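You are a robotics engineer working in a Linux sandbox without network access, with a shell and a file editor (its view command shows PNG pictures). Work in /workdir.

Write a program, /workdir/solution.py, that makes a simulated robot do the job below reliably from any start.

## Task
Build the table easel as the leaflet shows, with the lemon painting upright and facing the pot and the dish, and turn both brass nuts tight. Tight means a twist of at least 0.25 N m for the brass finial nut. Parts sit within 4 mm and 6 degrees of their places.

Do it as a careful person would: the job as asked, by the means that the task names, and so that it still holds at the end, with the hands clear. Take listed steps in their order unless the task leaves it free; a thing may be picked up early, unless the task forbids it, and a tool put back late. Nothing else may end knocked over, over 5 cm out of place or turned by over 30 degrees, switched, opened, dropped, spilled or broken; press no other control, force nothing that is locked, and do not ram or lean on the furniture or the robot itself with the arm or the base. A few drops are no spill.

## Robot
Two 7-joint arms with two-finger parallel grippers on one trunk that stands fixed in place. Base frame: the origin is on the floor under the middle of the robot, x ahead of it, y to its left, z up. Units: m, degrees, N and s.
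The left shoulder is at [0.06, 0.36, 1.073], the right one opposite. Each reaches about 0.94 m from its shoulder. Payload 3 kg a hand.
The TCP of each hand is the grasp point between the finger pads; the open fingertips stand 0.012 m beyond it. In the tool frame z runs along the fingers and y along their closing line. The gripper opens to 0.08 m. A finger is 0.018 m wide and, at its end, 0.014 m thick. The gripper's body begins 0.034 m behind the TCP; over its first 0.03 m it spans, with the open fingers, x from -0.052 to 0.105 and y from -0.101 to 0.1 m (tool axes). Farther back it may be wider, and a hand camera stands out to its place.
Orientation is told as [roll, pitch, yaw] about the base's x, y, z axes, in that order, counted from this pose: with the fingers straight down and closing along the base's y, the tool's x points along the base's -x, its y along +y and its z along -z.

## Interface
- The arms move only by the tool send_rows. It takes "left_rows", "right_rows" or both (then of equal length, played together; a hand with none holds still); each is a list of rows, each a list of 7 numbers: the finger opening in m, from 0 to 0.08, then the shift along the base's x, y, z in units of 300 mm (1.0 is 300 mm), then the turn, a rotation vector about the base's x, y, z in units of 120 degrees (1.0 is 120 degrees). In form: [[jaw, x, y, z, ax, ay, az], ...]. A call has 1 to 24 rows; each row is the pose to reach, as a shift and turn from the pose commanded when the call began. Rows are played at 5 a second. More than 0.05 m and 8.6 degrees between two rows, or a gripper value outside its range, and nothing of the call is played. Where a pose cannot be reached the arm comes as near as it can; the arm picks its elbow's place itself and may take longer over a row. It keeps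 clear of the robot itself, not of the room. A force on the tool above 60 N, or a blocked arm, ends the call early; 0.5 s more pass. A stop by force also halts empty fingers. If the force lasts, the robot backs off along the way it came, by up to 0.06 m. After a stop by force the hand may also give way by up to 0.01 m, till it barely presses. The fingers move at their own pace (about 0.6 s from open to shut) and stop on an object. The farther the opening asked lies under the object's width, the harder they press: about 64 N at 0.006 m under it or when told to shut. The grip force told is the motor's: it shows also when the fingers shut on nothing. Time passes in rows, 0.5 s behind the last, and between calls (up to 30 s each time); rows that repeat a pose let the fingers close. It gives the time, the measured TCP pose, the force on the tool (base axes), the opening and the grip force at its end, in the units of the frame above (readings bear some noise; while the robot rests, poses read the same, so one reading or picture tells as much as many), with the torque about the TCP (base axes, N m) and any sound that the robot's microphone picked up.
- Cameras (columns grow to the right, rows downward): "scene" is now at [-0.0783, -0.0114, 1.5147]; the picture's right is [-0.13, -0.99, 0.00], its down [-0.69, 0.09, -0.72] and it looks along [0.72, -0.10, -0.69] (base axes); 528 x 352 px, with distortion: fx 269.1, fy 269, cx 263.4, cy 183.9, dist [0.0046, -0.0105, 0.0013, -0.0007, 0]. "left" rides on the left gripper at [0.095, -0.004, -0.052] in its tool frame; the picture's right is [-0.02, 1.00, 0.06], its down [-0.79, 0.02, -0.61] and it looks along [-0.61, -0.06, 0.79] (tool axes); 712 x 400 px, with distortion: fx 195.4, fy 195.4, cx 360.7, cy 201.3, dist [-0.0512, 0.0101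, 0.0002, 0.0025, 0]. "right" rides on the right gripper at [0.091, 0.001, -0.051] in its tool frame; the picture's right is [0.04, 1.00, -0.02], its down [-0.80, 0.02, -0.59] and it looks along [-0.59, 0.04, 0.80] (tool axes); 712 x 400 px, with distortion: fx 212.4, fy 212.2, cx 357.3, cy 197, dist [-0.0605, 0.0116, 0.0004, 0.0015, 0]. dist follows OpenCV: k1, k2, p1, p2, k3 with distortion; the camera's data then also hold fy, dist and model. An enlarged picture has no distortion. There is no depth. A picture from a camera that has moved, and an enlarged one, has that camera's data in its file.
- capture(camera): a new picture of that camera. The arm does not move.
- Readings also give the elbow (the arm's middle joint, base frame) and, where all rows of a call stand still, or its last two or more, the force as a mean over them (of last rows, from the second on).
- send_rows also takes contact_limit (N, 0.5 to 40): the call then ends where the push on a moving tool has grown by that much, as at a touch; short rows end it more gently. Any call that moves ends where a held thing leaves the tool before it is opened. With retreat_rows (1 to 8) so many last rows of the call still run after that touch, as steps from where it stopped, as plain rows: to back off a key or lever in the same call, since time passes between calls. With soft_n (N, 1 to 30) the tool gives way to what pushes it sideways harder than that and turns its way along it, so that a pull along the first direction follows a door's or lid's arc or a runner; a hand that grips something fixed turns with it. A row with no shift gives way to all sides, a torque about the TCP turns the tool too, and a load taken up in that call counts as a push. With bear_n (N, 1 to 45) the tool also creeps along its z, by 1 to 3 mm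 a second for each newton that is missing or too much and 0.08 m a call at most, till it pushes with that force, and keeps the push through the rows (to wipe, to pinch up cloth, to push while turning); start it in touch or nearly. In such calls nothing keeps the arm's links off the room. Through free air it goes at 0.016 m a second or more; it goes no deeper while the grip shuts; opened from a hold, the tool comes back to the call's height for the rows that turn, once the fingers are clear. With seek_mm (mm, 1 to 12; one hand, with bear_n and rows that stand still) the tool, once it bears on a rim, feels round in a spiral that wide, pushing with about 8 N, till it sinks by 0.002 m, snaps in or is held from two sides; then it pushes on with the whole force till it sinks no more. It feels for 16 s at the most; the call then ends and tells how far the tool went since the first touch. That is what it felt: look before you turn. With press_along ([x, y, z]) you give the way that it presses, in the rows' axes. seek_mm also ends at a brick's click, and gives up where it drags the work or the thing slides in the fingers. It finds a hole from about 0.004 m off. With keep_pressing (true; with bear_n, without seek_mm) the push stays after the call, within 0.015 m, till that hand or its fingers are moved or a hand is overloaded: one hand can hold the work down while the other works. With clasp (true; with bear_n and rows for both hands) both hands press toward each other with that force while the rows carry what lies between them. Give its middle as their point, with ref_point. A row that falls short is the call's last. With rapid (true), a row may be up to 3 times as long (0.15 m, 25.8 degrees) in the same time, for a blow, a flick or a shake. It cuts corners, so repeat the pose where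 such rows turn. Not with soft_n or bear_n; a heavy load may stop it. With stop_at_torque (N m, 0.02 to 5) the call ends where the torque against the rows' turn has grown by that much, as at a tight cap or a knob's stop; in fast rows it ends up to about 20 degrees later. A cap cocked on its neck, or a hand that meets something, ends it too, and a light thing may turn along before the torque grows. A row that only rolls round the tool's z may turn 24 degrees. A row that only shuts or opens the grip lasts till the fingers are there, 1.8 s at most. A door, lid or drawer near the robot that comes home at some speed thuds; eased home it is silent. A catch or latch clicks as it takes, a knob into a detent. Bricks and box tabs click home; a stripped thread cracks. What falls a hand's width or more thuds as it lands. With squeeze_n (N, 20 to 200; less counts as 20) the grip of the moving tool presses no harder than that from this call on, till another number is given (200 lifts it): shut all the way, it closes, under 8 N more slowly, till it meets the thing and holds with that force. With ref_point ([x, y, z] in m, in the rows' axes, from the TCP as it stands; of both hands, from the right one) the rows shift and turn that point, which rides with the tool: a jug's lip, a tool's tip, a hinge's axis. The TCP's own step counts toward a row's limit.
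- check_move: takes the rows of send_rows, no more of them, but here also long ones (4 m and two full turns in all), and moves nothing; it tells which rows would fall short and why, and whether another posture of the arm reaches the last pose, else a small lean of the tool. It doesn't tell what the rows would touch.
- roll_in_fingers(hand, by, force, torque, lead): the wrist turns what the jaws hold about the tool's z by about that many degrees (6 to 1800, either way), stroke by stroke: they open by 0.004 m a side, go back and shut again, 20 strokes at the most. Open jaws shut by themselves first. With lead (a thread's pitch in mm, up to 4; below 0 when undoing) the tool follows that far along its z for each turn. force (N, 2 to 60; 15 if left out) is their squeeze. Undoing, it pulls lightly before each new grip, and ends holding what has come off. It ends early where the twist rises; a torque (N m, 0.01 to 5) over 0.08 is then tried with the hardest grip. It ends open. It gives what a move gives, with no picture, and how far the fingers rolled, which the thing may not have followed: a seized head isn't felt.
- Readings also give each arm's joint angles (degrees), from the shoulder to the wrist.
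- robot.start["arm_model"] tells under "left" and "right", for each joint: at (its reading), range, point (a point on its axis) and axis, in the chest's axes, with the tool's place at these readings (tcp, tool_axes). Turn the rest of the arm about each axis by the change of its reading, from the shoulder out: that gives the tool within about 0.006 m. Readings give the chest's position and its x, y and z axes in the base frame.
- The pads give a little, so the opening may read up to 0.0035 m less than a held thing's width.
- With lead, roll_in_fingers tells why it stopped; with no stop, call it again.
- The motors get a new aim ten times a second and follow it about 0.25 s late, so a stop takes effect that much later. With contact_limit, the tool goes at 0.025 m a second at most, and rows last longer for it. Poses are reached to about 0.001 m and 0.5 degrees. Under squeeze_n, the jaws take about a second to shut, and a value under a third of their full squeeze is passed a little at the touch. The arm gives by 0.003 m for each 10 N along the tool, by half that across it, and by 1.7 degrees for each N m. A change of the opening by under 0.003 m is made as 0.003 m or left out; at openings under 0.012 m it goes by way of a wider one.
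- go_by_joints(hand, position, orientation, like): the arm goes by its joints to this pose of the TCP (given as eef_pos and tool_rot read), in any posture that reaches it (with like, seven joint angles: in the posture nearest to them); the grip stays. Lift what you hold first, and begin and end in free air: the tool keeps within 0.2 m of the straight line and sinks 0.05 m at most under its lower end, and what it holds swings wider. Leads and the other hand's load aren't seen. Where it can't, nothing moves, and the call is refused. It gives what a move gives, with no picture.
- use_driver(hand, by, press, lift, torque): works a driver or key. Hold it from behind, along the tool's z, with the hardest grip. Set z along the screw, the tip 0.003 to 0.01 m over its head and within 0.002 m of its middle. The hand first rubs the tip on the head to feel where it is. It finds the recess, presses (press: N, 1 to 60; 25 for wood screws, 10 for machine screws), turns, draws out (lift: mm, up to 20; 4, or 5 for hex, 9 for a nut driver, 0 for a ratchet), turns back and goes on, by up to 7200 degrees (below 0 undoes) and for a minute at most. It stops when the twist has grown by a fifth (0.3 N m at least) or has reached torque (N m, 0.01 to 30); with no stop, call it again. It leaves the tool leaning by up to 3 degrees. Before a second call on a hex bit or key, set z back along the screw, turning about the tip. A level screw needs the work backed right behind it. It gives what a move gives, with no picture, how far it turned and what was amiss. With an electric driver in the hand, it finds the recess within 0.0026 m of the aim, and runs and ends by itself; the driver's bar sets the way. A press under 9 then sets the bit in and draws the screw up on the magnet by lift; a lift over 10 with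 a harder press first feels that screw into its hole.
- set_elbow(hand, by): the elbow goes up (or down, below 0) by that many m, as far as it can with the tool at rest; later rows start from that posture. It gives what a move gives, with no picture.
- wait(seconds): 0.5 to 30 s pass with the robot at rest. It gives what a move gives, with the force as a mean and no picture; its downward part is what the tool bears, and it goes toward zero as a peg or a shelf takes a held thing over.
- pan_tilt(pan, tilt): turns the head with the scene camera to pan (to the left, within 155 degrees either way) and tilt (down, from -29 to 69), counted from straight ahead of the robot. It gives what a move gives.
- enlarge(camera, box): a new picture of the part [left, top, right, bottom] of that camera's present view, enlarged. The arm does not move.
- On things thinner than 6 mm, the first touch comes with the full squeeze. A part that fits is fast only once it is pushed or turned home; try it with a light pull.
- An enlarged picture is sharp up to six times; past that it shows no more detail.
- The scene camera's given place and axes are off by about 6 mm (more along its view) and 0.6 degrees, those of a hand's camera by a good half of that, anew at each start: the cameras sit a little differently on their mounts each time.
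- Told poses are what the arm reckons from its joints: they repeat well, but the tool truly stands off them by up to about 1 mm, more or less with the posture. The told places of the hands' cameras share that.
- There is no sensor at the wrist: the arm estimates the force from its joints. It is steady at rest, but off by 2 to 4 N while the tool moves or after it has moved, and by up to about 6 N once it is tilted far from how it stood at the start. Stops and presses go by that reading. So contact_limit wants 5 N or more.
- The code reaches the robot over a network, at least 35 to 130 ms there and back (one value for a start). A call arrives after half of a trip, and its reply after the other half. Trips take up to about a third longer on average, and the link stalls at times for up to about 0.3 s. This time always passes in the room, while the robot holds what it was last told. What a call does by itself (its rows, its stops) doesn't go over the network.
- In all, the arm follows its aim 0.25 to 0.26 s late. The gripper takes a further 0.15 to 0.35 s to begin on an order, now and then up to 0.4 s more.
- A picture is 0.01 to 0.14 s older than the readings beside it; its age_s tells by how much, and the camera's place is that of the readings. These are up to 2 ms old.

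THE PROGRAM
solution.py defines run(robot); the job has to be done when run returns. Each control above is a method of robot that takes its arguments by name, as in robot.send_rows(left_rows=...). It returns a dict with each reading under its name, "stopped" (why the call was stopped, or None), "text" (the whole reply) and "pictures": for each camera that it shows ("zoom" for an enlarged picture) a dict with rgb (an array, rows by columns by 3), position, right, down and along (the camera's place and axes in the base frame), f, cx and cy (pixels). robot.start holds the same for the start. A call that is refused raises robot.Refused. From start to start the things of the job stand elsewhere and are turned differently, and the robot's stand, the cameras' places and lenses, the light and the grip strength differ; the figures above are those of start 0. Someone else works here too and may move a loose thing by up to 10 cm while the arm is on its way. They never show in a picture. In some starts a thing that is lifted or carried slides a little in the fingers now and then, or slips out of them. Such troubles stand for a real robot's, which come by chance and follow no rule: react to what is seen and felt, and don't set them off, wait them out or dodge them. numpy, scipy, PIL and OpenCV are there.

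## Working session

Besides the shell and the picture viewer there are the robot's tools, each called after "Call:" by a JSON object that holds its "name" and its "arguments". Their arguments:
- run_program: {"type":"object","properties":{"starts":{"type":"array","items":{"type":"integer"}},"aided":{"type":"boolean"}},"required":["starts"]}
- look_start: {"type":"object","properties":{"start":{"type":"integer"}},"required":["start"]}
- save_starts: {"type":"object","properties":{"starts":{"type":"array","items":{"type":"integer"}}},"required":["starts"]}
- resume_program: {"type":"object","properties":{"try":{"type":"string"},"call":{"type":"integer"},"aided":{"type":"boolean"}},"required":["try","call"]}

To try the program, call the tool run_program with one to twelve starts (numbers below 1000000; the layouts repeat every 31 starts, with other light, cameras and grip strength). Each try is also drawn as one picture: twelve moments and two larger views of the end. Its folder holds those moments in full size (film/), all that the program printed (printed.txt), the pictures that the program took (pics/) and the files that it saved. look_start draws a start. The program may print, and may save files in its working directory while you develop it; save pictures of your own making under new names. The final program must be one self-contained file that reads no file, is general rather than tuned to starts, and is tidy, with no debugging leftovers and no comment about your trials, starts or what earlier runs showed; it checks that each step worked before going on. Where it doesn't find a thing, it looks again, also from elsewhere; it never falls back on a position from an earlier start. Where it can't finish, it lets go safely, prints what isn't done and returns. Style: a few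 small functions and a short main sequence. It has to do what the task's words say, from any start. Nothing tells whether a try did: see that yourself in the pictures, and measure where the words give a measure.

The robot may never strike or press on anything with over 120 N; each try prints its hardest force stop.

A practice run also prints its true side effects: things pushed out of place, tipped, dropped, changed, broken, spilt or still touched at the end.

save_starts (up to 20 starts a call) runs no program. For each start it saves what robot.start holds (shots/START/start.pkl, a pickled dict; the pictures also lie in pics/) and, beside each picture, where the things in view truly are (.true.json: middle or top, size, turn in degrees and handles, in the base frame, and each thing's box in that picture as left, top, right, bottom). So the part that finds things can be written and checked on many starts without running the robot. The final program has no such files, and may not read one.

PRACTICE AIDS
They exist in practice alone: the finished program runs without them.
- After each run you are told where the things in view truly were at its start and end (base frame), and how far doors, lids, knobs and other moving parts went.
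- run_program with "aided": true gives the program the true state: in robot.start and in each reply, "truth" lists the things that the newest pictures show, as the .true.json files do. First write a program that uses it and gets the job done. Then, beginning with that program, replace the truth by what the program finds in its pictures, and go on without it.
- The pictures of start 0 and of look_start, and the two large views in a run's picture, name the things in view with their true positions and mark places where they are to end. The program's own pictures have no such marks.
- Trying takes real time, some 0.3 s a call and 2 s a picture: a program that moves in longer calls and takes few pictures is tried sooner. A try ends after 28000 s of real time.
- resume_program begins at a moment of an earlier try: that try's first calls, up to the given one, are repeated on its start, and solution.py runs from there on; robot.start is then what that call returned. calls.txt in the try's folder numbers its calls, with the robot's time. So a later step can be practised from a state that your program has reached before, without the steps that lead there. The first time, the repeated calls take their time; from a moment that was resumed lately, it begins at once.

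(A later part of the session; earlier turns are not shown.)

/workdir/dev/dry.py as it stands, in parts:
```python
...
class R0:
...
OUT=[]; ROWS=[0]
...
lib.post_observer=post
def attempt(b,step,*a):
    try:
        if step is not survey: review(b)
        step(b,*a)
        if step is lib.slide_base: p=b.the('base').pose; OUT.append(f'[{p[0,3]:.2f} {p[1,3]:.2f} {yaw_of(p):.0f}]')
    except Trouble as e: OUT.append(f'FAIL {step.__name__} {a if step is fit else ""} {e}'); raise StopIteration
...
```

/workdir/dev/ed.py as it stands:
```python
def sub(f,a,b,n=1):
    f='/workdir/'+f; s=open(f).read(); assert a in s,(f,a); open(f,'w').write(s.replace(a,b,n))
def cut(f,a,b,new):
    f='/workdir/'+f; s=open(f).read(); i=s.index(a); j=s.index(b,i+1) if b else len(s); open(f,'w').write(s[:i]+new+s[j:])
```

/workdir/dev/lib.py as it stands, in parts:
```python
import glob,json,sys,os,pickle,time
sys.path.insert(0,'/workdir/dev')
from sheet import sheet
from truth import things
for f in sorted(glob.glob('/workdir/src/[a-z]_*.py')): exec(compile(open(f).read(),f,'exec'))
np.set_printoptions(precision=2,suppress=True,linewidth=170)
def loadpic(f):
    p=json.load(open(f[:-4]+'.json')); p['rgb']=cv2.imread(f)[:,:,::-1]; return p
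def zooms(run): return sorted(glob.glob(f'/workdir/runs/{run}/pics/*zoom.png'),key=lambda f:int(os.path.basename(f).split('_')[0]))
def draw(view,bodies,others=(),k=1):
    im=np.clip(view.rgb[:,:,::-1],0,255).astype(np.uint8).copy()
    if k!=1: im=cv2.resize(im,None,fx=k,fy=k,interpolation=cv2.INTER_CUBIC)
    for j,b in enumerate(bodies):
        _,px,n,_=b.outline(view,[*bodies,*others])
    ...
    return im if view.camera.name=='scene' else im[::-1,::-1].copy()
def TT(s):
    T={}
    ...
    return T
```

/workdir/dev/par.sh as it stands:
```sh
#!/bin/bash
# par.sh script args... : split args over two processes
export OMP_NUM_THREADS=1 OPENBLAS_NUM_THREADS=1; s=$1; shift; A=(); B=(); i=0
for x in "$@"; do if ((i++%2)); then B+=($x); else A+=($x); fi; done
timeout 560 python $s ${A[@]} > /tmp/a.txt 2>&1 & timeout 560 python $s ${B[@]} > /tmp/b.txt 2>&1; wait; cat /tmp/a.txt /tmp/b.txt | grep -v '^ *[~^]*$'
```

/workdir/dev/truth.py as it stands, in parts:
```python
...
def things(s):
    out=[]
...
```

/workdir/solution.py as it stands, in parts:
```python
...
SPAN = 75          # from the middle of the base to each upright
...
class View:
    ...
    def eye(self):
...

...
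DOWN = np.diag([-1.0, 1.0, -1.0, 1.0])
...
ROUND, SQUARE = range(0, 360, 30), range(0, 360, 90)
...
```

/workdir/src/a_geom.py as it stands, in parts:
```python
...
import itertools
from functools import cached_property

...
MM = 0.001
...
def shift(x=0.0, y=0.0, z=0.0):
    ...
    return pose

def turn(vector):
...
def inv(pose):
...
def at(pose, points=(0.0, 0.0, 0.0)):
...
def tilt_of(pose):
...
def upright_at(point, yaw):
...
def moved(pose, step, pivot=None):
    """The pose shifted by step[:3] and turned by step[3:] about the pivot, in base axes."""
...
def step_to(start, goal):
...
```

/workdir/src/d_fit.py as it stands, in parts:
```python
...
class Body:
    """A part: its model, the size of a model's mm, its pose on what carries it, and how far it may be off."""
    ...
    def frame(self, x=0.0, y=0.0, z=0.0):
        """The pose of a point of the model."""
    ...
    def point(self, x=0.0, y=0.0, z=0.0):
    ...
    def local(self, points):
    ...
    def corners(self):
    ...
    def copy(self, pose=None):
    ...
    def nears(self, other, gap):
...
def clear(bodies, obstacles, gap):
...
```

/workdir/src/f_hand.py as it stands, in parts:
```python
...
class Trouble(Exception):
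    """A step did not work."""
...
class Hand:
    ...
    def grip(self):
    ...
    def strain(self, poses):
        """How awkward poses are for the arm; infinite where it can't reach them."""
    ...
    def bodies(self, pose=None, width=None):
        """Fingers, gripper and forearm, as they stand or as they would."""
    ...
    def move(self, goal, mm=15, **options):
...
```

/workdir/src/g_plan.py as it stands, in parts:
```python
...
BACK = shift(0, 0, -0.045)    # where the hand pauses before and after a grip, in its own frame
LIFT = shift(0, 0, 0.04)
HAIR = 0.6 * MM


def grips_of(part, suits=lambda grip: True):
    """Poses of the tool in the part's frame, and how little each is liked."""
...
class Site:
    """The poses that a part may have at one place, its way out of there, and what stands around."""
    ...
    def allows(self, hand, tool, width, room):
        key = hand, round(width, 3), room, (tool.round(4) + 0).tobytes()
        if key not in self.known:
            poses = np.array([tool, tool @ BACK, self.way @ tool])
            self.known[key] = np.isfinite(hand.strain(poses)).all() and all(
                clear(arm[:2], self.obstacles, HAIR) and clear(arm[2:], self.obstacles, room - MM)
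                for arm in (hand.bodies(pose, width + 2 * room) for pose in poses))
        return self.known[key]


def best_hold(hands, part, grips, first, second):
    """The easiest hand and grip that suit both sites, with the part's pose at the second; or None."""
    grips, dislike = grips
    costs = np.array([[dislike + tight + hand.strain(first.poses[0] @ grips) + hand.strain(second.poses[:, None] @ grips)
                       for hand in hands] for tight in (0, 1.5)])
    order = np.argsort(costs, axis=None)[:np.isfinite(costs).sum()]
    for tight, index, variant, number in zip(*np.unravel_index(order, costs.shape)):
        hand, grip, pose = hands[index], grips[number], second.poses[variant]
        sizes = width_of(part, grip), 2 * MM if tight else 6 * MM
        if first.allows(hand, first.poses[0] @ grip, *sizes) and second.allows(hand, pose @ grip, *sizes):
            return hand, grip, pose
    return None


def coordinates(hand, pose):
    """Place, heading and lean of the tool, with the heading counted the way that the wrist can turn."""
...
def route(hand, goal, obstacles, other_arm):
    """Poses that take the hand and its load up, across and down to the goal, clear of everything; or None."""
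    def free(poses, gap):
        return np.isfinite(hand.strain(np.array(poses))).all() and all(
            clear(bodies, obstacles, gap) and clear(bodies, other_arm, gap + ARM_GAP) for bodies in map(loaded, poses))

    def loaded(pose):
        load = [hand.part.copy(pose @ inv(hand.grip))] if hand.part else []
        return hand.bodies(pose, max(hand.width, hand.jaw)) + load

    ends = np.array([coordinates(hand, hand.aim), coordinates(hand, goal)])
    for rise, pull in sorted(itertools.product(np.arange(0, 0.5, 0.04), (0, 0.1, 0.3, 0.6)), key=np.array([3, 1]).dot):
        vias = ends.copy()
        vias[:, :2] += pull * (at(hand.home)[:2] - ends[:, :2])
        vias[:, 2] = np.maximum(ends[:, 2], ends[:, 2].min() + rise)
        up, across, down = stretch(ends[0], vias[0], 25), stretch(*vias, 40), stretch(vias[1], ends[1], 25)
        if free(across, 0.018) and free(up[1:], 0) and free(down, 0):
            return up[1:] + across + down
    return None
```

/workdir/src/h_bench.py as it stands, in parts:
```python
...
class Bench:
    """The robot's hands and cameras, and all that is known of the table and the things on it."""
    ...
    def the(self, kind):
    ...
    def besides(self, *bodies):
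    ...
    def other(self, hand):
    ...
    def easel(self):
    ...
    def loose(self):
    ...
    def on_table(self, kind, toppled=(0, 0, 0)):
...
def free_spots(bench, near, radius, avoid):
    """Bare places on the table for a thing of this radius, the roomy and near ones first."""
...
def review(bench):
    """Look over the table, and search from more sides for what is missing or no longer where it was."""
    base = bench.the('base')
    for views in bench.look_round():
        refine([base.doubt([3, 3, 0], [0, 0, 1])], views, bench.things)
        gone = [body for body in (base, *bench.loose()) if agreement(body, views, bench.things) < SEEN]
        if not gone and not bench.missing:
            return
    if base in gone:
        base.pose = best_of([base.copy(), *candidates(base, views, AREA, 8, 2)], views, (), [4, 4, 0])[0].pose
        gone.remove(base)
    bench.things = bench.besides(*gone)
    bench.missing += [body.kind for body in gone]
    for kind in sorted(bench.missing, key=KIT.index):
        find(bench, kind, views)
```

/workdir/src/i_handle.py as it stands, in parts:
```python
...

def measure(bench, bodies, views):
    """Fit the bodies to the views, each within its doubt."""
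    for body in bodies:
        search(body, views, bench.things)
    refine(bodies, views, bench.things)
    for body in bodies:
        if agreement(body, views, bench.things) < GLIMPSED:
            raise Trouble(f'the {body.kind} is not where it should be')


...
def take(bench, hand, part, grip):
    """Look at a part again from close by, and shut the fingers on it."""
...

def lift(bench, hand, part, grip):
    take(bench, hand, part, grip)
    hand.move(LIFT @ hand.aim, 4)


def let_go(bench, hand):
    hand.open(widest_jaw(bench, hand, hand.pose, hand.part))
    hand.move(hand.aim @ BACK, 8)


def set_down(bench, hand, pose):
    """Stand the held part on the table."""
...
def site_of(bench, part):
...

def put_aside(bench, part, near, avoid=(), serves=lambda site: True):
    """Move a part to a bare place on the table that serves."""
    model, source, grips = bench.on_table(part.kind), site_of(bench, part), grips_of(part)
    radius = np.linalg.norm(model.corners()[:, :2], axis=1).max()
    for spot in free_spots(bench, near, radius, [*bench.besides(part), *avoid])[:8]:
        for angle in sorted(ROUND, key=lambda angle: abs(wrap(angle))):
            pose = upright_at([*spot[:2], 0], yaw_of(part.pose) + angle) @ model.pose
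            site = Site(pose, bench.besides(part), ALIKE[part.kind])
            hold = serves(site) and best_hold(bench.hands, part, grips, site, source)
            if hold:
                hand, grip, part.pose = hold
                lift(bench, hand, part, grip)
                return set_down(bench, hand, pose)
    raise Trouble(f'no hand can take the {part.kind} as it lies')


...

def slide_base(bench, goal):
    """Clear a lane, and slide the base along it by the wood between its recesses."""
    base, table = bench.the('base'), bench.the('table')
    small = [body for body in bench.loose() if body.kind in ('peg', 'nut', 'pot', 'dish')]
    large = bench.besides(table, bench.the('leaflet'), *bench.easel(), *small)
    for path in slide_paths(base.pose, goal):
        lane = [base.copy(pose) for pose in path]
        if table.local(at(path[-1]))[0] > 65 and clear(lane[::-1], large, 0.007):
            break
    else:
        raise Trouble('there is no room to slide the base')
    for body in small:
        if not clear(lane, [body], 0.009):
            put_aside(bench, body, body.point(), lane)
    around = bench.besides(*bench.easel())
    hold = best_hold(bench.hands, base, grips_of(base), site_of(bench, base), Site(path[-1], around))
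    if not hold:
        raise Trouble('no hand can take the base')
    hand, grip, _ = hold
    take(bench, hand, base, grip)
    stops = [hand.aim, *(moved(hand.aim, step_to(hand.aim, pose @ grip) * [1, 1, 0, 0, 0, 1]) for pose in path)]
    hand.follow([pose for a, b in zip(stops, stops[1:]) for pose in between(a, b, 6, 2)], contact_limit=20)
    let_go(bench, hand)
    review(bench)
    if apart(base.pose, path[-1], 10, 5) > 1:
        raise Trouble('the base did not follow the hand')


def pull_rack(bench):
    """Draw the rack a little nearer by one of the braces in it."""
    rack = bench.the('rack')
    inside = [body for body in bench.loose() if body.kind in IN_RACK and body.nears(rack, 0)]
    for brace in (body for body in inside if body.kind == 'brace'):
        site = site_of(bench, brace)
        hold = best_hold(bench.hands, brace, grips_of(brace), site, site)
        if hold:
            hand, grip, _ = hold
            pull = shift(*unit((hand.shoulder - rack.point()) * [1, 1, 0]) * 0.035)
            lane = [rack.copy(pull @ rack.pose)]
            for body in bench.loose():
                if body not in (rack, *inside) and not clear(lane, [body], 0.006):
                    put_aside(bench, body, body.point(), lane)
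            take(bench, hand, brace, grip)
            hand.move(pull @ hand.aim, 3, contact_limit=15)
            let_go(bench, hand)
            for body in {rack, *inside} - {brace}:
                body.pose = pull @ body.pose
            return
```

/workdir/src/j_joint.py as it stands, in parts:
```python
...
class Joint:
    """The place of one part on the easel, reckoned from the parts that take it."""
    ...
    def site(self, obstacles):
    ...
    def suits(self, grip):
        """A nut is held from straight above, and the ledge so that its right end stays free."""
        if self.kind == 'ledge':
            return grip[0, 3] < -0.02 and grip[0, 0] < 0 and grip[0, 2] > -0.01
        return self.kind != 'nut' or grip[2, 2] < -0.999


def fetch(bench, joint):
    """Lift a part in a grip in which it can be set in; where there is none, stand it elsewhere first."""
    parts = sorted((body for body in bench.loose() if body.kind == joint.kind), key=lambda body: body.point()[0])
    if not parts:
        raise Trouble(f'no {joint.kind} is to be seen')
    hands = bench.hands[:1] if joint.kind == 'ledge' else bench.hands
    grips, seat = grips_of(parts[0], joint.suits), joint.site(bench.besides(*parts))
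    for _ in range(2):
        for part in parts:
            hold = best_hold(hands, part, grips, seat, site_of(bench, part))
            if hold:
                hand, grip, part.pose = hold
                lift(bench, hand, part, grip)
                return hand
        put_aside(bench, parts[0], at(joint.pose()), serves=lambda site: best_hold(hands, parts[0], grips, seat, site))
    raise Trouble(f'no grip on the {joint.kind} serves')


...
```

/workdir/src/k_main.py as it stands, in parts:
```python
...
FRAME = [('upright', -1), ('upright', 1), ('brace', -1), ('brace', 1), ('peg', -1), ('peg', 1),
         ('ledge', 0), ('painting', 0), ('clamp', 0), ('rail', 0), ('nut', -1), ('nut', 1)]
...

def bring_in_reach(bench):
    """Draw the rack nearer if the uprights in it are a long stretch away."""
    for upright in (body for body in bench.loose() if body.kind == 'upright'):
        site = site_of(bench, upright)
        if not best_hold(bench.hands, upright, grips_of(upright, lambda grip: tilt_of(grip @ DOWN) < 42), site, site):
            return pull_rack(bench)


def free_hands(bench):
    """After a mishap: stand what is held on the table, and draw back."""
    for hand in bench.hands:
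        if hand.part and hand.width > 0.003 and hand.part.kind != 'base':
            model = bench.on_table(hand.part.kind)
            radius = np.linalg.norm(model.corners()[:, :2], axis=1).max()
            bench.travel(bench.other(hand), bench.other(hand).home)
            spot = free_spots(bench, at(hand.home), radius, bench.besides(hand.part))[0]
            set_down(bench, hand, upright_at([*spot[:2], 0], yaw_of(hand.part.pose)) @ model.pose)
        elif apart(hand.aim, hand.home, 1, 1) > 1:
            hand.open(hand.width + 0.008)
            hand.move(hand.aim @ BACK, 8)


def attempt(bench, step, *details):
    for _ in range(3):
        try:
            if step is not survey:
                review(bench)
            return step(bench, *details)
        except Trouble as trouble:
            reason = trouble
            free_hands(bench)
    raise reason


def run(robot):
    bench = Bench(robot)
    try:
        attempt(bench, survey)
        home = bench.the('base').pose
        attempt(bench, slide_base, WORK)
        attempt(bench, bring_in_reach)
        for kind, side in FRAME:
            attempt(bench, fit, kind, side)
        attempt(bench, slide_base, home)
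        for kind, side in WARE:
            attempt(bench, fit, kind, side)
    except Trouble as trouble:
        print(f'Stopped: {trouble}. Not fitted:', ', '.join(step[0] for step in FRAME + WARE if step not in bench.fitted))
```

```bash
cd /workdir/dev; cat > p2.py <<'EOF'
from dry import *
b=Bench(R0(st))
for sc in (.93e-3,1e-3):
  b.scale=sc
  for x in (.6,.63,.66):
    for yaw in (-75,-90,-103,-115,-130):
      base=Body('base',upright_at([x,-.02,.765],yaw),sc); b.things=[base]; b.fitted={}
      for s in (-1,1): u=Body('upright',base.frame(75*s,25,-21),sc); b.things.append(u); b.fitted['upright',s]=u
      out=[]
      for k in ('brace','peg'):
       for s in (-1,1):
        j=Joint(b,k,s); p=Body(k,np.eye(4),sc); site=j.site(b.things); G=grips_of(p)
        for h in b.hands:
            o=best_hold([h],p,G,site,site)
            out.append(f'{k[0]}{s:+d}{h.name[0]} '+(f'{tilt_of(o[1]@DOWN):.0f}/{o[1][1,3]/sc:.0f}/{h.strain(o[2]@o[1]):.1f}' if o else '-').ljust(11))
      print(sc,x,yaw,*out)
EOF
python p2.py
```

```text
0.00093 0.6 -75 b-1l 25/13/1.0   b-1r -           b+1l -           b+1r 20/13/1.0   p-1l 35/-15/1.5  p-1r 35/-15/1.5  p+1l 35/-15/1.5  p+1r 35/-15/1.4 
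0.00093 0.6 -90 b-1l 25/13/1.5   b-1r -           b+1l -           b+1r 25/13/1.1   p-1l 35/-15/1.5  p-1r 35/-15/1.5  p+1l 35/-15/1.5  p+1r 35/-15/1.5 
0.00093 0.6 -103 b-1l 20/13/1.7   b-1r -           b+1l -           b+1r 25/13/1.0   p-1l 35/-15/1.4  p-1r 35/-15/1.5  p+1l 35/-15/1.5  p+1r 35/-15/1.5 
0.00093 0.6 -115 b-1l -           b-1r 20/13/1.8   b+1l -           b+1r 25/13/1.0   p-1l 35/-15/1.4  p-1r 35/-15/1.6  p+1l 35/-15/1.4  p+1r 35/-15/1.5 
0.00093 0.6 -130 b-1l -           b-1r 25/13/1.3   b+1l -           b+1r 25/13/0.9   p-1l 35/-15/1.4  p-1r 35/-15/1.6  p+1l 35/-15/1.4  p+1r 35/-15/1.6 
0.00093 0.63 -75 b-1l 25/13/1.1   b-1r -           b+1l -           b+1r -           p-1l 35/-15/1.5  p-1r 35/-15/1.5  p+1l 35/-15/1.5  p+1r 35/-15/1.4 
0.00093 0.63 -90 b-1l 20/13/1.8   b-1r -           b+1l -           b+1r 20/13/1.0   p-1l 35/-15/1.5  p-1r 35/-15/1.5  p+1l 35/-15/1.5  p+1r 35/-15/1.5 
0.00093 0.63 -103 b-1l -           b-1r -           b+1l -           b+1r 25/13/1.0   p-1l 35/-15/1.4  p-1r 35/-15/1.5  p+1l 35/-15/1.5  p+1r 35/-15/1.5 
0.00093 0.63 -115 b-1l -           b-1r -           b+1l -           b+1r 25/13/1.0   p-1l 35/-15/1.4  p-1r 35/-15/1.6  p+1l 35/-15/1.4  p+1r 35/-15/1.5 
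0.00093 0.63 -130 b-1l -           b-1r 20/13/2.3   b+1l -           b+1r 25/13/0.9   p-1l 35/-15/1.4  p-1r 35/-15/1.6  p+1l 35/-15/1.4  p+1r 35/-15/1.6 
0.00093 0.66 -75 b-1l 20/13/1.4   b-1r -           b+1l -           b+1r -           p-1l 35/-15/1.5  p-1r 35/-15/1.5  p+1l 35/-15/1.5  p+1r 35/-15/1.4 
0.00093 0.66 -90 b-1l -           b-1r -           b+1l -           b+1r -           p-1l 35/-15/1.5  p-1r 35/-15/1.5  p+1l 35/-15/1.5  p+1r 35/-15/1.5 
0.00093 0.66 -103 b-1l -           b-1r -           b+1l -           b+1r 20/13/1.0   p-1l 35/-15/1.4  p-1r 35/-15/1.5  p+1l 35/-15/1.5  p+1r 35/-15/1.5 
0.00093 0.66 -115 b-1l -           b-1r -           b+1l -           b+1r 25/13/1.0   p-1l 35/-15/1.4  p-1r 35/-15/1.6  p+1l 35/-15/1.4  p+1r 35/-15/1.5 
0.00093 0.66 -130 b-1l -           b-1r -           b+1l -           b+1r 25/13/1.0   p-1l 35/-15/1.4  p-1r 35/-15/1.6  p+1l 35/-15/1.4  p+1r 35/-15/1.6 
0.001 0.6 -75 b-1l 25/13/1.0   b-1r -           b+1l -           b+1r 20/18/1.4   p-1l 35/-15/1.5  p-1r 35/-15/1.5  p+1l 35/-15/1.5  p+1r 35/-15/1.4 
0.001 0.6 -90 b-1l 25/13/1.6   b-1r -           b+1l -           b+1r 25/13/1.1   p-1l 35/-15/1.5  p-1r 35/-15/1.5  p+1l 35/-15/1.5  p+1r 35/-15/1.5 
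0.001 0.6 -103 b-1l -           b-1r -           b+1l -           b+1r 25/13/1.0   p-1l 35/-15/1.4  p-1r 35/-15/1.5  p+1l 35/-15/1.5  p+1r 35/-15/1.5 
0.001 0.6 -115 b-1l -           b-1r -           b+1l -           b+1r 25/18/1.0   p-1l 35/-15/1.4  p-1r 35/-15/1.6  p+1l 35/-15/1.4  p+1r 35/-15/1.5 
0.001 0.6 -130 b-1l -           b-1r 20/18/1.1   b+1l -           b+1r 25/13/0.9   p-1l 35/-15/1.4  p-1r 35/-15/1.6  p+1l 35/-15/1.4  p+1r 35/-15/1.6 
0.001 0.63 -75 b-1l 25/13/1.1   b-1r -           b+1l -           b+1r -           p-1l 35/-15/1.5  p-1r 35/-15/1.5  p+1l 35/-15/1.5  p+1r 35/-15/1.4 
0.001 0.63 -90 b-1l -           b-1r -           b+1l -           b+1r 20/18/1.4   p-1l 35/-15/1.5  p-1r 35/-15/1.5  p+1l 35/-15/1.5  p+1r 35/-15/1.5 
0.001 0.63 -103 b-1l -           b-1r -           b+1l -           b+1r 25/13/1.0   p-1l 35/-15/1.4  p-1r 35/-15/1.5  p+1l 35/-15/1.5  p+1r 35/-15/1.5 
0.001 0.63 -115 b-1l -           b-1r -           b+1l -           b+1r 25/13/1.0   p-1l 35/-15/1.4  p-1r 35/-15/1.6  p+1l 35/-15/1.4  p+1r 35/-15/1.5 
0.001 0.63 -130 b-1l -           b-1r -           b+1l -           b+1r 25/13/0.9   p-1l 35/-15/1.4  p-1r 35/-15/1.6  p+1l 35/-15/1.4  p+1r 35/-15/1.6 
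0.001 0.66 -75 b-1l -           b-1r -           b+1l -           b+1r -           p-1l 35/-15/1.5  p-1r 35/-15/1.5  p+1l 35/-15/1.5  p+1r 35/-15/1.4 
0.001 0.66 -90 b-1l -           b-1r -           b+1l -           b+1r -           p-1l 35/-15/1.5  p-1r 35/-15/1.5  p+1l 35/-15/1.5  p+1r 35/-15/1.5 
0.001 0.66 -103 b-1l -           b-1r -           b+1l -           b+1r 20/18/1.2   p-1l 35/-15/1.4  p-1r 35/-15/1.5  p+1l 35/-15/1.5  p+1r 35/-15/1.5 
0.001 0.66 -115 b-1l -           b-1r -           b+1l -           b+1r 25/13/1.0   p-1l 35/-15/1.4  p-1r 35/-15/1.6  p+1l 35/-15/1.4  p+1r 35/-15/1.5 
0.001 0.66 -130 b-1l -           b-1r -           b+1l -           b+1r 25/13/1.0   p-1l 35/-15/1.4  p-1r 35/-15/1.6  p+1l 35/-15/1.4  p+1r 35/-15/1.6 
```

```bash
cd /workdir/dev; python - <<'EOF'
from ed import *
cut('src/i_handle.py',"WORK = ","def measure","")
f='src/k_main.py'
cut(f,"FRAME =","def bring_in","""FRAME = [('upright', -1), ('upright', 1), ('brace', -1), ('brace', 1)]
MOUNT = [('peg', -1), ('peg', 1), ('ledge', 0), ('painting', 0), ('clamp', 0), ('rail', 0), ('nut', -1), ('nut', 1)]
WARE = [('dish', 0), ('pot', 0)]
TURNED = upright_at([0.62, -0.04, 0], -135)    # the base with its back in reach of the right hand
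FACING = upright_at([0.64, -0.02, 0], -103)    # the base facing the robot, in reach of both hands


""")
cut(f,"        home = bench","    except Trouble as trouble:\n        print","""        for stance, steps in (TURNED, FRAME), (FACING, MOUNT), (bench.the('base').pose, WARE):
            attempt(bench, slide_base, stance)
            for kind, side in steps:
                attempt(bench, fit, kind, side)
""")
sub(f,"FRAME + WARE","FRAME + MOUNT + WARE")
cut(f,"def bring_in","def free_hands","")
sub('src/j_joint.py',"""    hands = bench.hands[:1] if joint.kind == 'ledge'""","""    if joint.kind == 'upright' and not all(in_easy_reach(bench, part) for part in parts):
        pull_rack(bench)
    hands = bench.hands[:1] if joint.kind == 'ledge'""")
sub('src/i_handle.py',"def pull_rack(","""def in_easy_reach(bench, part):
    site = site_of(bench, part)
    return best_hold(bench.hands, part, grips_of(part, lambda grip: tilt_of(grip @ DOWN) < 47), site, site)


def pull_rack(""")
EOF
./par.sh dry.py 0 21 1 10 2 12
```

```text
0 9s 438 Rpe0 Rnu0 Lba10 [0.62 -0.04 -135] Rup15 Rup20 Rbr5 Rbr15 Rbr10 Rbr15 Lba0 [0.64 -0.02 -103] Rpe30 Rpe35 Lle10 FAIL fit ('ledge', 0) the left hand has no clear way
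1 9s 371 Rnu0 Lba0 [0.62 -0.04 -135] Rup0 Rup5 Rbr15 Rbr15 Rbr0 Rbr20 Lba0 [0.64 -0.02 -103] Rpe35 Rpe0 Lpe30 FAIL fit ('peg', 1) the left hand has no clear way
2 12s 740 Rpe0 Lba0 [0.62 -0.04 -135] Rup20 Rup25 Rbr20 Rbr20 Rbr25 Lba0 [0.64 -0.02 -103] Rpe30 Rpe0 Rpe30 Lle0 Rle48 Lpa0 Lcl0 Lra0 Rnu0 Rnu0 Lba5 [0.70 0.01 -89] Rdi5 Rpo5
21 44s 369 Lba0 [0.62 -0.04 -135] Rup5 Rup10 Rbr0 Rbr20 Rbr0 Rbr25 Lba0 [0.64 -0.02 -103] Rpe30 Rpe50 FAIL fit ('ledge', 0) no hand can take the ledge as it lies
10 12s 798 Rpe0 Rnu0 Lba0 [0.62 -0.04 -135] Rpo5 Rbr40 Rup30 Rup40 Rbr20 Rbr20 Rbr55 Rbr15 Lba0 [0.64 -0.02 -103] Lpe35 Rpe30 Lle0 Rle48 Lpa0 Lcl5 Lra0 Rnu0 Rnu0 Lba5 [0.71 -0.02 -82] Rdi5 Rpo5
12 10s 681 Rpe0 Rpe0 Rnu0 Lba5 [0.62 -0.02 -143] Rup10 Rup15 Rbr0 Rbr20 Rbr0 Rbr20 Lba0 [0.64 -0.02 -103] Rpe35 Rpe30 Lle0 Rle48 Lpa0 Lcl0 Lra0 Rnu0 Rnu0 FAIL slide_base  there is no room to slide the base
```

```bash
cd /workdir/dev; python - <<'EOF'
from ed import *
f='src/g_plan.py'
sub(f,"HAIR = 0.6 * MM\n","HAIR = 0.6 * MM\nHold = namedtuple('Hold', 'cost hand grip pose')\n")
sub('src/a_geom.py',"from functools","from collections import namedtuple\nfrom functools")
sub(f,"            return hand, grip, pose","            return Hold(costs[tight, index, variant, number], hand, grip, pose)")
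sub(f,"room - MM)","room + HAIR)")
f='src/i_handle.py'
cut(f,"def lift(","def let_go","""def lift(bench, part, hold):
    part.pose = hold.pose
    take(bench, hold.hand, part, hold.grip)
    hold.hand.move(LIFT @ hold.hand.aim, 4)


""")
cut(f,"def put_aside(","def slide_base",'''def put_aside(bench, part, near, avoid=(), next_hold=None):
    """Move a part to a bare place on the table, turned so that it is easy to take up again."""
    model, source, grips = bench.on_table(part.kind), site_of(bench, part), grips_of(part)
    radius = np.linalg.norm(model.corners()[:, :2], axis=1).max()
    for spot in free_spots(bench, near, radius, [*bench.besides(part), *avoid])[:8]:
        plans = []
        for yaw in ROUND:
            site = Site(upright_at([*spot[:2], 0], yaw) @ model.pose, bench.besides(part), ALIKE[part.kind])
            now = best_hold(bench.hands, part, grips, site, source)
            later = next_hold(site) if now and next_hold else now
            if later:
                plans.append((now.cost + later.cost, yaw, now, site.poses[0]))
        if plans:
            _, _, hold, pose = min(plans)
            lift(bench, part, hold)
            return set_down(bench, hold.hand, pose)
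    raise Trouble(f'no hand can take the {part.kind} as it lies')


def lane_to(bench, goal, obstacles):
    """The base, step by step, on a clear way to about the goal."""
    base, table = bench.the('base'), bench.the('table')
    offsets = itertools.product((0, -0.015, 0.015, 0.03, 0.05), np.arange(-0.08, 0.09, 0.01), (0, -8, 8, 16))
    ends = [(np.linalg.norm([2 * x, y, 0.003 * angle]) - gap, gap, moved(goal, np.array([x, y, 0, 0, 0, angle])))
            for x, y, angle in offsets for gap in (0.028, 0.006)]
    for _, gap, end in sorted(ends, key=lambda each: each[0]):
        step = step_to(base.pose, end) * [1, 1, 0, 0, 0, 1]
        if table.local(at(end))[0] > 65 and clear([base.copy(moved(base.pose, step))], obstacles, gap):
            for x, y, angle in itertools.product((1, 3), repeat=3):
                lane = [base.copy(moved(base.pose, step * share ** np.array([x, y, 1, 1, 1, angle])))
                        for share in np.linspace(0, 1, 15)[1:]]
                if clear(lane, obstacles, 0.005):
                    return lane
    raise Trouble('there is no room to slide the base')


''')
cut(f,"    base, table = bench.the('base'), bench.the('table')\n    small","    for body in small","""    base = bench.the('base')
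    small = [body for body in bench.loose() if body.kind in ('peg', 'nut', 'pot', 'dish')]
    lane = lane_to(bench, goal, bench.besides(bench.the('table'), bench.the('leaflet'), *bench.easel(), *small))
    path = [body.pose for body in lane]
""")
sub(f,"    hand, grip, _ = hold","    _, hand, grip, _ = hold",9)
sub('src/j_joint.py',"""                hand, grip, part.pose = hold
                lift(bench, hand, part, grip)
                return hand""","""                lift(bench, part, hold)
                return hold.hand""")
sub('src/j_joint.py',"serves=lambda","next_hold=lambda")
sub('dev/dry.py',"def attempt(","""rt=lib.route
def why(hand,pose,obst,arm):
    bs=hand.bodies(pose,max(hand.width,hand.jaw))+([hand.part.copy(pose@inv(hand.grip))] if hand.part else [])
    return coordinates(hand,pose).round(2),float(hand.strain(pose)),[(a.kind,o.kind) for a in bs for o in [*obst,*arm] if a.nears(o,0)]
def travel(b,hand,goal,tr=Bench.travel):
    try: tr(b,hand,goal)
    except Trouble: OUT.append(str([why(hand,p,b.besides(hand.part),b.other(hand).bodies()) for p in (hand.aim,shift(0,0,.025)@hand.aim,goal,shift(0,0,.05)@goal,shift(0,0,.1)@goal)])); raise
Bench.travel=travel
def attempt(""")
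EOF
./par.sh dry.py 0 21 1 3 4 12 5 6 7 8
```

```text
0 18s 458 Rpe0 Rnu0 Lba10 [0.62 -0.05 -135] Rup15 Rup20 Rbr5 Rbr25 Rbr15 Rbr25 Lba0 [0.64 -0.04 -103] Rpe35 Rpe0 Rpe35 Lle10 [(array([  0.62,   0.42,   0.8 , -90.  ,  10.  ,  -0.  ,   0.  ]), 0.3122911193979226, []), (array([  0.62,   0.42,   0.83, -90.  ,  10.  ,  -0.  ,   0.  ]), 0.3133906050694407, []), (array([ 0.62,  0.41,  0.8 , 90.  ,  5.  , -0.  ,  0.  ]), 0.468614663428945, []), (array([ 0.62,  0.41,  0.85, 90.  ,  5.  , -0.  ,  0.  ]), 0.4541101305172839, []), (array([ 0.62,  0.41,  0.9 , 90.  ,  5.  , -0.  ,  0.  ]), 0.4401143840725161, [])] FAIL fit ('ledge', 0) the left hand has no clear way
1 18s 757 Rnu0 Lba0 [0.62 -0.04 -135] Rup0 Rup5 Rbr0 Rbr20 Rbr0 Rbr25 Lba0 [0.64 -0.01 -103] Rpe35 Rpe5 Rpe35 Lle0 Rle48 Lpa0 Lcl5 Lra0 Rnu0 Rnu0 Lba5 [0.74 0.01 -101] Rdi25 Rpo5
4 10s 696 Rpe0 Rnu0 Lba0 [0.62 -0.03 -135] Rup0 Rup0 Rbr20 Rbr20 Lba0 [0.64 -0.01 -103] Rpe35 Rpe30 Lle0 Rle48 Lpa5 Lcl0 Lra0 Rnu0 Rnu0 Lba5 [0.77 0.00 -79] Rdi5 Rpo5
5 0s 6 FAIL slide_base  there is no room to slide the base
7 15s 782 Rpe0 Rdi0 Lba5 [0.62 -0.04 -135] Rup10 Rup15 Rbr5 Rbr20 Rbr10 Rbr25 Lba0 [0.64 -0.02 -103] Rpe35 Rpe10 Rpe35 Lle0 Rle48 Lpa0 Lcl10 Lra0 Rnu0 Rnu0 Rba5 [0.76 -0.01 -72] Rdi5 Rpo5
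21 65s 406 Lba0 [0.62 -0.04 -135] Rup5 Rup10 Rbr0 Rbr25 Rbr0 Rbr25 Lba0 [0.64 -0.03 -103] Rpe0 Rpe40 Rpe0 Rpe40 FAIL fit ('ledge', 0) no hand can take the ledge as it lies
3 21s 818 Lpe0 Rnu0 Rnu0 Lba0 [0.62 -0.04 -135] Rup30 Rup30 Rbr10 Rbr20 Rbr5 Rbr25 Lba0 [0.64 -0.02 -103] Rpe40 Lpe0 Rpe40 Lle0 Rle48 Lpa5 Lcl0 Lra0 Rnu0 Rnu0 Lba10 [0.73 0.08 -75] Rdi10 Rpo5
12 20s 769 Rpe0 Rpe0 Rnu0 Lba5 [0.62 0.00 -135] Rup10 Rup15 Rbr0 Rbr20 Rbr0 Rbr20 Lba0 [0.64 -0.02 -103] Rpe35 Rpe30 Lle0 Rle48 Lpa0 Lcl0 Lra0 Rnu0 Rnu0 Lba5 [0.81 0.12 -69] Rdi25 Rpo25
6 15s 873 Rpe0 Rpe0 Rdi0 Lba0 [0.60 -0.04 -135] Rup20 Rup25 Rbr10 Rbr25 Rbr15 Rbr20 Rdi15 Lba0 [0.64 -0.02 -103] Rpe35 Rpe30 Lle0 Rle48 Lpa0 Lcl0 Lra0 Rnu0 Rnu10 Rnu0 Ldi0 Lba5 [0.78 0.09 -90] Ldi5 Rpo20
8 12s 675 Lba0 [0.62 -0.04 -135] Rup0 Rup0 Rbr20 Rbr25 Lba0 [0.64 -0.02 -103] Rpe35 Rpe0 Rpe35 Lle0 Rle48 Lpa5 Lcl10 Lra10 Rnu0 Rnu0 Lba0 [0.74 -0.03 -88] Rdi20 Rpo0
```

```bash
cd /workdir/dev; python - <<'EOF'
from ed import *
f='src/i_handle.py'
cut(f,"def lane_to(","    path = [",'''def lane_to(bench, goal, strain, obstacles, spared):
    """The base, step by step, on a clear way to an easy stance near the goal."""
    base, table = bench.the('base'), bench.the('table')
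    offsets = itertools.product(np.arange(-2, 6) * 0.015, np.arange(-10, 13) * 0.015, range(-40, 25, 8))
    ends = [(np.linalg.norm([2 * x, y, 0.003 * angle]), moved(goal, np.array([x, y, 0, 0, 0, angle]))) for x, y, angle in offsets]
    shares = np.linspace(0, 1, 19)[1:]
    for _, end in sorted(ends, key=lambda each: each[0] + 0.05 * strain(each[1])):
        step = step_to(base.pose, end) * [1, 1, 0, 0, 0, 1]
        easel = [body.copy(moved(body.pose, step, base.point())) for body in bench.easel()]
        if table.local(at(end))[0] > 65 and clear(easel[:1], obstacles, 0.007) and clear(easel, spared, 0.01):
            for timing in itertools.product((shares, (2 * shares).clip(0, 1), (2 * shares - 1).clip(0)), repeat=3):
                lane = [base.copy(moved(base.pose, step * [x, y, 0, 0, 0, angle])) for x, y, angle in zip(*timing)]
                if clear(lane, obstacles, 0.004):
                    return lane
    raise Trouble('there is no room to slide the base')


def slide_base(bench, goal, strain=lambda pose: 0, spared=()):
    """Clear a lane, and slide the base along it by the wood between its recesses."""
    base = bench.the('base')
    small = [body for body in bench.loose() if body.kind in ('peg', 'nut', 'pot', 'dish') and body not in spared]
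    lane = lane_to(bench, goal, strain, bench.besides(bench.the('table'), bench.the('leaflet'), *bench.easel(), *small), spared)
''')
cut(f,"def in_easy_reach","def pull_rack",'''def easy_hold(bench, part, obstacles, lean=60):
    site = Site(part.pose, obstacles)
    grips = grips_of(part, lambda grip: tilt_of(part.pose @ grip @ DOWN) < lean)
    return best_hold(bench.hands, part, grips, site, site)


def make_room(bench, part):
    """Slide the easel out of the way of the hand that is to take a part."""
    hold = easy_hold(bench, part, bench.besides(part, *bench.easel()))
    if not hold:
        raise Trouble(f'no hand can take the {part.kind} as it lies')
    tool = part.pose @ hold.grip
    arm = [body for pose in (tool, tool @ BACK, LIFT @ LIFT @ tool) for body in hold.hand.bodies(pose, 0.08)]
    slide_base(bench, bench.the('base').pose, spared=[part, *arm])


''')
f='src/j_joint.py'
sub(f,"""all(in_easy_reach(bench, part) for part in parts):
        pull_rack(bench)
""","""all(easy_hold(bench, part, bench.besides(*parts, *bench.easel()), 47) for part in parts):
        pull_rack(bench)
    parts = [part for part in parts if easy_hold(bench, part, bench.besides(part))] or parts[:1]
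    if not easy_hold(bench, parts[0], bench.besides(parts[0])):
        make_room(bench, parts[0])
""")
sub(f,"grip[0, 3] < -0.02 and grip[0, 0] < 0 and grip[0, 2] > -0.01","grip[0, 0] < 0 and at(grip, -0.08 * Z)[0] < 0.005")
f='src/k_main.py'
cut(f,"        for stance, steps in","    except Trouble as trouble:\n        print","""        stances = (TURNED, partial(brace_strain, bench.hands[1])), (FACING,), (bench.the('base').pose,)
        for stance, steps in zip(stances, (FRAME, MOUNT, WARE)):
            attempt(bench, slide_base, *stance)
            for kind, side in steps:
                attempt(bench, fit, kind, side)
""")
sub(f,"def free_hands",'''def brace_strain(hand, stance):
    """How hard it is for the hand to lean in from behind the base, as the braces need it."""
    behind = turn(Z * 270) @ turn(Y * -25) @ DOWN @ BACK
    return max(hand.strain(stance @ shift(side * SPAN * MM, 0.075, 0.02) @ behind) for side in (-1, 1))


def free_hands''')
sub(f,"-0.04, 0]","-0.04, 0.765]");sub(f,"-0.02, 0]","-0.02, 0.765]")
sub('src/a_geom.py',"import cached_property","import cached_property, partial")
f='src/g_plan.py'
sub(f,"(at(hand.home)[:2] - ends[:, :2])","([0.5, 0.2 * hand.side] - ends[:, :2])")
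EOF
./par.sh dry.py 0 21 5 9 11 13 14 15 16 17 18 19 20 22 23 24 25 26 27 28 29 30 | cut -c1-420
```

```text
0 21s 818 Rpe0 Rnu0 Lba10 [0.62 -0.06 -143] Rup15 Rup25 Rbr5 Rbr25 Rbr10 Rbr25 Lba0 [0.64 -0.02 -103] Rpe35 Rpe0 Rpe35 Lle10 Rle48 Lpa0 Lba5 Lcl15 Lra0 Rnu0 Rnu0 Rba5 [0.78 -0.08 -114] Rdi5 Rpo5
5 28s 765 Lpe10 Lba0 [0.60 0.07 -151] Rup5 Rup10 Rbr10 Rbr25 Lbr0 Rbr25 Lba0 [0.61 0.05 -103] Lpe30 Rpe0 Lpe35 Lle0 Rle48 Lpa0 Lcl0 Lra0 Rnu0 Rnu0 Lba5 [0.67 0.11 -76] Rdi5 Rpo5
11 19s 783 Rpe5 Rnu0 Lba0 [0.62 -0.05 -143] Rup15 Rup20 Rbr5 Rbr20 Rbr5 Rbr20 Lba0 [0.64 -0.02 -103] Lpe30 Rpe30 Lle0 Rle48 Lpa5 Lba5 Lcl10 Lra5 Rnu0 Rnu0 Lba5 [0.72 -0.04 -87] Rdi5 Rpo5
14 26s 851 Rpe0 Rpe0 Rnu0 Lba0 [0.59 -0.04 -135] Rup10 Rup20 Rbr5 Rbr20 Rbr0 Rbr15 Lba0 [0.64 -0.02 -103] Lpe30 Lpe35 Rpe0 Rpe35 Lle0 Rle48 Lpa0 Lcl0 Lra0 Rnu0 Rnu0 Lba5 [0.78 0.08 -101] Rdi10 Lpo25
16 27s 857 Rpe0 Rdi0 Lba5 [0.62 -0.05 -143] Rup0 Rup0 Rbr0 Rbr25 Rbr0 Rbr25 Lba0 [0.64 -0.03 -103] Rpe10 Lpe40 Rpe10 Rpe40 Lba0 Lle5 Rle48 Lpa0 Lcl15 Lra0 Rnu0 Rnu20 Rnu0 Lba10 [0.74 -0.10 -115] Rdi5 Rpo5
18 21s 799 Rpe5 Rnu0 Lba0 [0.62 -0.06 -143] Rup30 Rup25 Rbr15 Rbr20 Rbr15 Rbr20 Lba0 [0.64 -0.02 -103] Rpe30 Rpe0 Rpe35 Lle0 Rle48 Lpa0 Lcl0 Lra0 Rnu0 Rnu0 Lba5 [0.73 0.02 -79] Rdi5 Rpo5
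20 15s 792 Rpe0 Rnu0 Lba0 [0.62 -0.05 -143] Rup20 Rup20 Rbr35 Rbr20 Rbr35 Rbr20 Lba0 [0.64 -0.02 -103] Rpe35 Rpe35 Lle0 Rle48 Lpa0 Lcl0 Lra0 Lnu0 Rnu0 Lba0 [0.77 0.06 -88] Rdi35 Rpo15
23 15s 769 Rpe0 Rnu0 Lba0 [0.62 -0.06 -143] Rup15 Rup20 Rbr5 Rbr20 Rbr5 Rbr20 Lba0 [0.64 -0.02 -103] Rpe35 Rpe30 Lle0 Rle48 Lpa0 Lcl0 Lra0 Lnu0 Rnu0 Lba5 [0.74 0.03 -108] Rdi5 Rpo10
25 22s 801 Rpe0 Lba0 [0.62 -0.05 -143] Rbr35 Rup40 Rup35 Rbr15 Rbr20 Rbr20 Rbr20 Lba0 [0.64 -0.02 -103] Lpe30 Rpe0 Rpe35 Lle15 Rle48 Lpa0 Lcl0 Lra5 Rnu0 Rnu0 Lba5 [0.74 -0.02 -111] Rdi5 Rpo5
27 16s 790 Rpe0 Rpe0 Rnu0 Lba0 [0.62 -0.05 -143] Rup35 Rup30 Rbr10 Rbr20 Rbr15 Rbr20 Lba0 [0.64 -0.02 -103] Rpe35 Rpe30 Lle5 Rle48 Lpa5 Lcl0 Lra5 Lnu0 Rnu0 Lba5 [0.74 -0.05 -118] Rdi5 Rpo5
29 23s 775 Rnu0 Lba0 [0.61 0.02 -151] Lup20 Rup20 Rbr0 Rbr20 Rbr10 Rbr20 Lba0 [0.62 0.01 -111] Rpe30 Rpe0 Rpe35 Lle0 Rle48 Lpa0 Lcl0 Lra0 Rnu0 Rnu0 Lba5 [0.77 0.13 -80] Rdi20 Rpo20
21 22s 804 Rnu0 Lba0 [0.62 -0.06 -143] Rup5 Rup10 Rbr0 Rbr25 Rbr0 Rbr25 Lba0 [0.64 -0.02 -103] Rpe0 Rpe40 Rpe0 Rpe40 Lba0 Lle0 Rle48 Lpa0 Lcl5 Lra0 Rnu0 Rnu0 Lba10 [0.68 -0.07 -98] Rdi5 Rpo5
9 16s 726 Rnu0 Lba5 [0.62 -0.06 -143] Rup0 Rup5 Rbr15 Rbr15 Rnu5 Lba0 [0.64 -0.02 -103] Lpe35 Rpe0 Rpe35 Lle5 Rle48 Lpa5 Lcl0 Lra0 Rnu0 Rnu0 Rba5 [0.74 -0.05 -71] Rdi25 Rpo5
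13 16s 781 Rnu0 Lba10 [0.62 -0.05 -143] Rup20 Rup20 Rbr5 Rbr20 Rbr10 Rbr20 Lba0 [0.64 -0.02 -103] Rpe30 Rpe35 Lle10 Rle48 Lpa0 Lba5 Lcl5 Lra5 Rnu0 Rnu0 Rba5 [0.77 -0.08 -95] Rdi10 Rpo5
15 18s 724 Lpe0 Lba0 [0.62 -0.05 -143] Rup0 Rup0 Rbr20 Rbr20 Lba0 [0.64 -0.02 -103] Lpe35 Rpe10 Rpe30 Lba0 Lle10 Rle48 Lpa0 Lcl5 Lra0 Rnu0 Rnu0 Lba5 [0.74 -0.06 -95] Rdi5 Rpo5
17 16s 715 Rpe0 Rnu0 Lba0 [0.62 -0.05 -143] Rup0 Rup5 Rbr15 Rbr15 Lba0 [0.64 -0.02 -103] Rpe30 Rpe35 Lle5 Rle48 Lpa0 Lcl10 Lra0 Rnu0 Rnu0 Lba5 [0.77 -0.02 -106] Rdi5 Rpo5
19 5s 204 Rpe0 Rnu0 Lnu0 Lba0 [0.62 -0.06 -143] Rup35 Rup35 Rbr35 [(array([  0.84,  -0.14,   0.82, -96.  ,  34.81,  -3.66,   0.  ]), 3.1898768625102347, []), (array([  0.84,  -0.14,   0.85, -96.  ,  34.81,  -3.66,   0.  ]), 3.2796897361541033, []), (array([  0.72,   0.12,   0.8 , 150.  , -17.5 , -30.31,   0.  ]), 2.9371828243801343, []), (array([  0.72,   0.12,   0.85, 150.  , -17.5 , -30.31,   0.  ]), 2.494860152139
22 13s 712 Rpe0 Lba0 [0.62 -0.06 -143] Rup0 Rup0 Rbr20 Rbr0 Rbr20 Lba0 [0.64 -0.02 -103] Rpe35 Rpe35 Lle5 Rle48 Lpa0 Lcl5 Lra0 Rnu0 Rnu0 Lba5 [0.76 -0.01 -105] Rdi10 Rpo5
24 43s 863 Rpe0 Rdi5 Rnu0 Lba0 [0.62 -0.05 -143] Rup35 Rup30 Rbr15 Rbr20 Rbr15 Rbr20 Lpe5 Lba0 [0.64 -0.02 -103] Rpe30 Lpe5 Rpe30 Lle0 Rle48 Lpa0 Lcl0 Lra10 Rnu0 Rnu0 Lba0 [0.77 0.06 -88] Rdi5 Rpo15
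26 21s 765 Rpe0 Rnu15 Rnu0 Lba0 [0.62 -0.06 -143] Rup5 Rup5 Rbr0 Rbr25 Rbr0 Rbr25 Lba0 [0.64 -0.00 -111] Rpe35 Rpe5 Lpe35 Lle5 Rle48 Lpa0 Lcl0 Lra0 Rnu0 Rnu0 Lba5 [0.77 0.06 -80] FAIL fit ('dish', 0) no hand can take the dish as it lies
28 19s 806 Rpe0 Rpe15 Lba0 [0.62 -0.05 -143] Rup5 Rup5 Rbr0 Rbr25 Rbr0 Rbr25 Lba0 [0.64 -0.02 -103] Rpe40 Rpe0 Rpe40 Lle5 Rle48 Lpa0 Lcl5 Lra0 Rnu0 Rnu0 Rba10 [0.72 -0.01 -64] Rdi10 Rpo5
30 17s 739 Rpe0 Lba0 [0.62 -0.06 -143] Rup0 Rup10 Rbr5 Rbr20 Rbr5 Rbr25 Lba0 [0.64 -0.02 -103] Rpe35 Rpe30 Lle5 Rle48 Lpa0 Lcl5 Lra0 Rnu0 Rnu0 Lba5 [0.73 -0.04 -102] Rdi10 Rpo5
```

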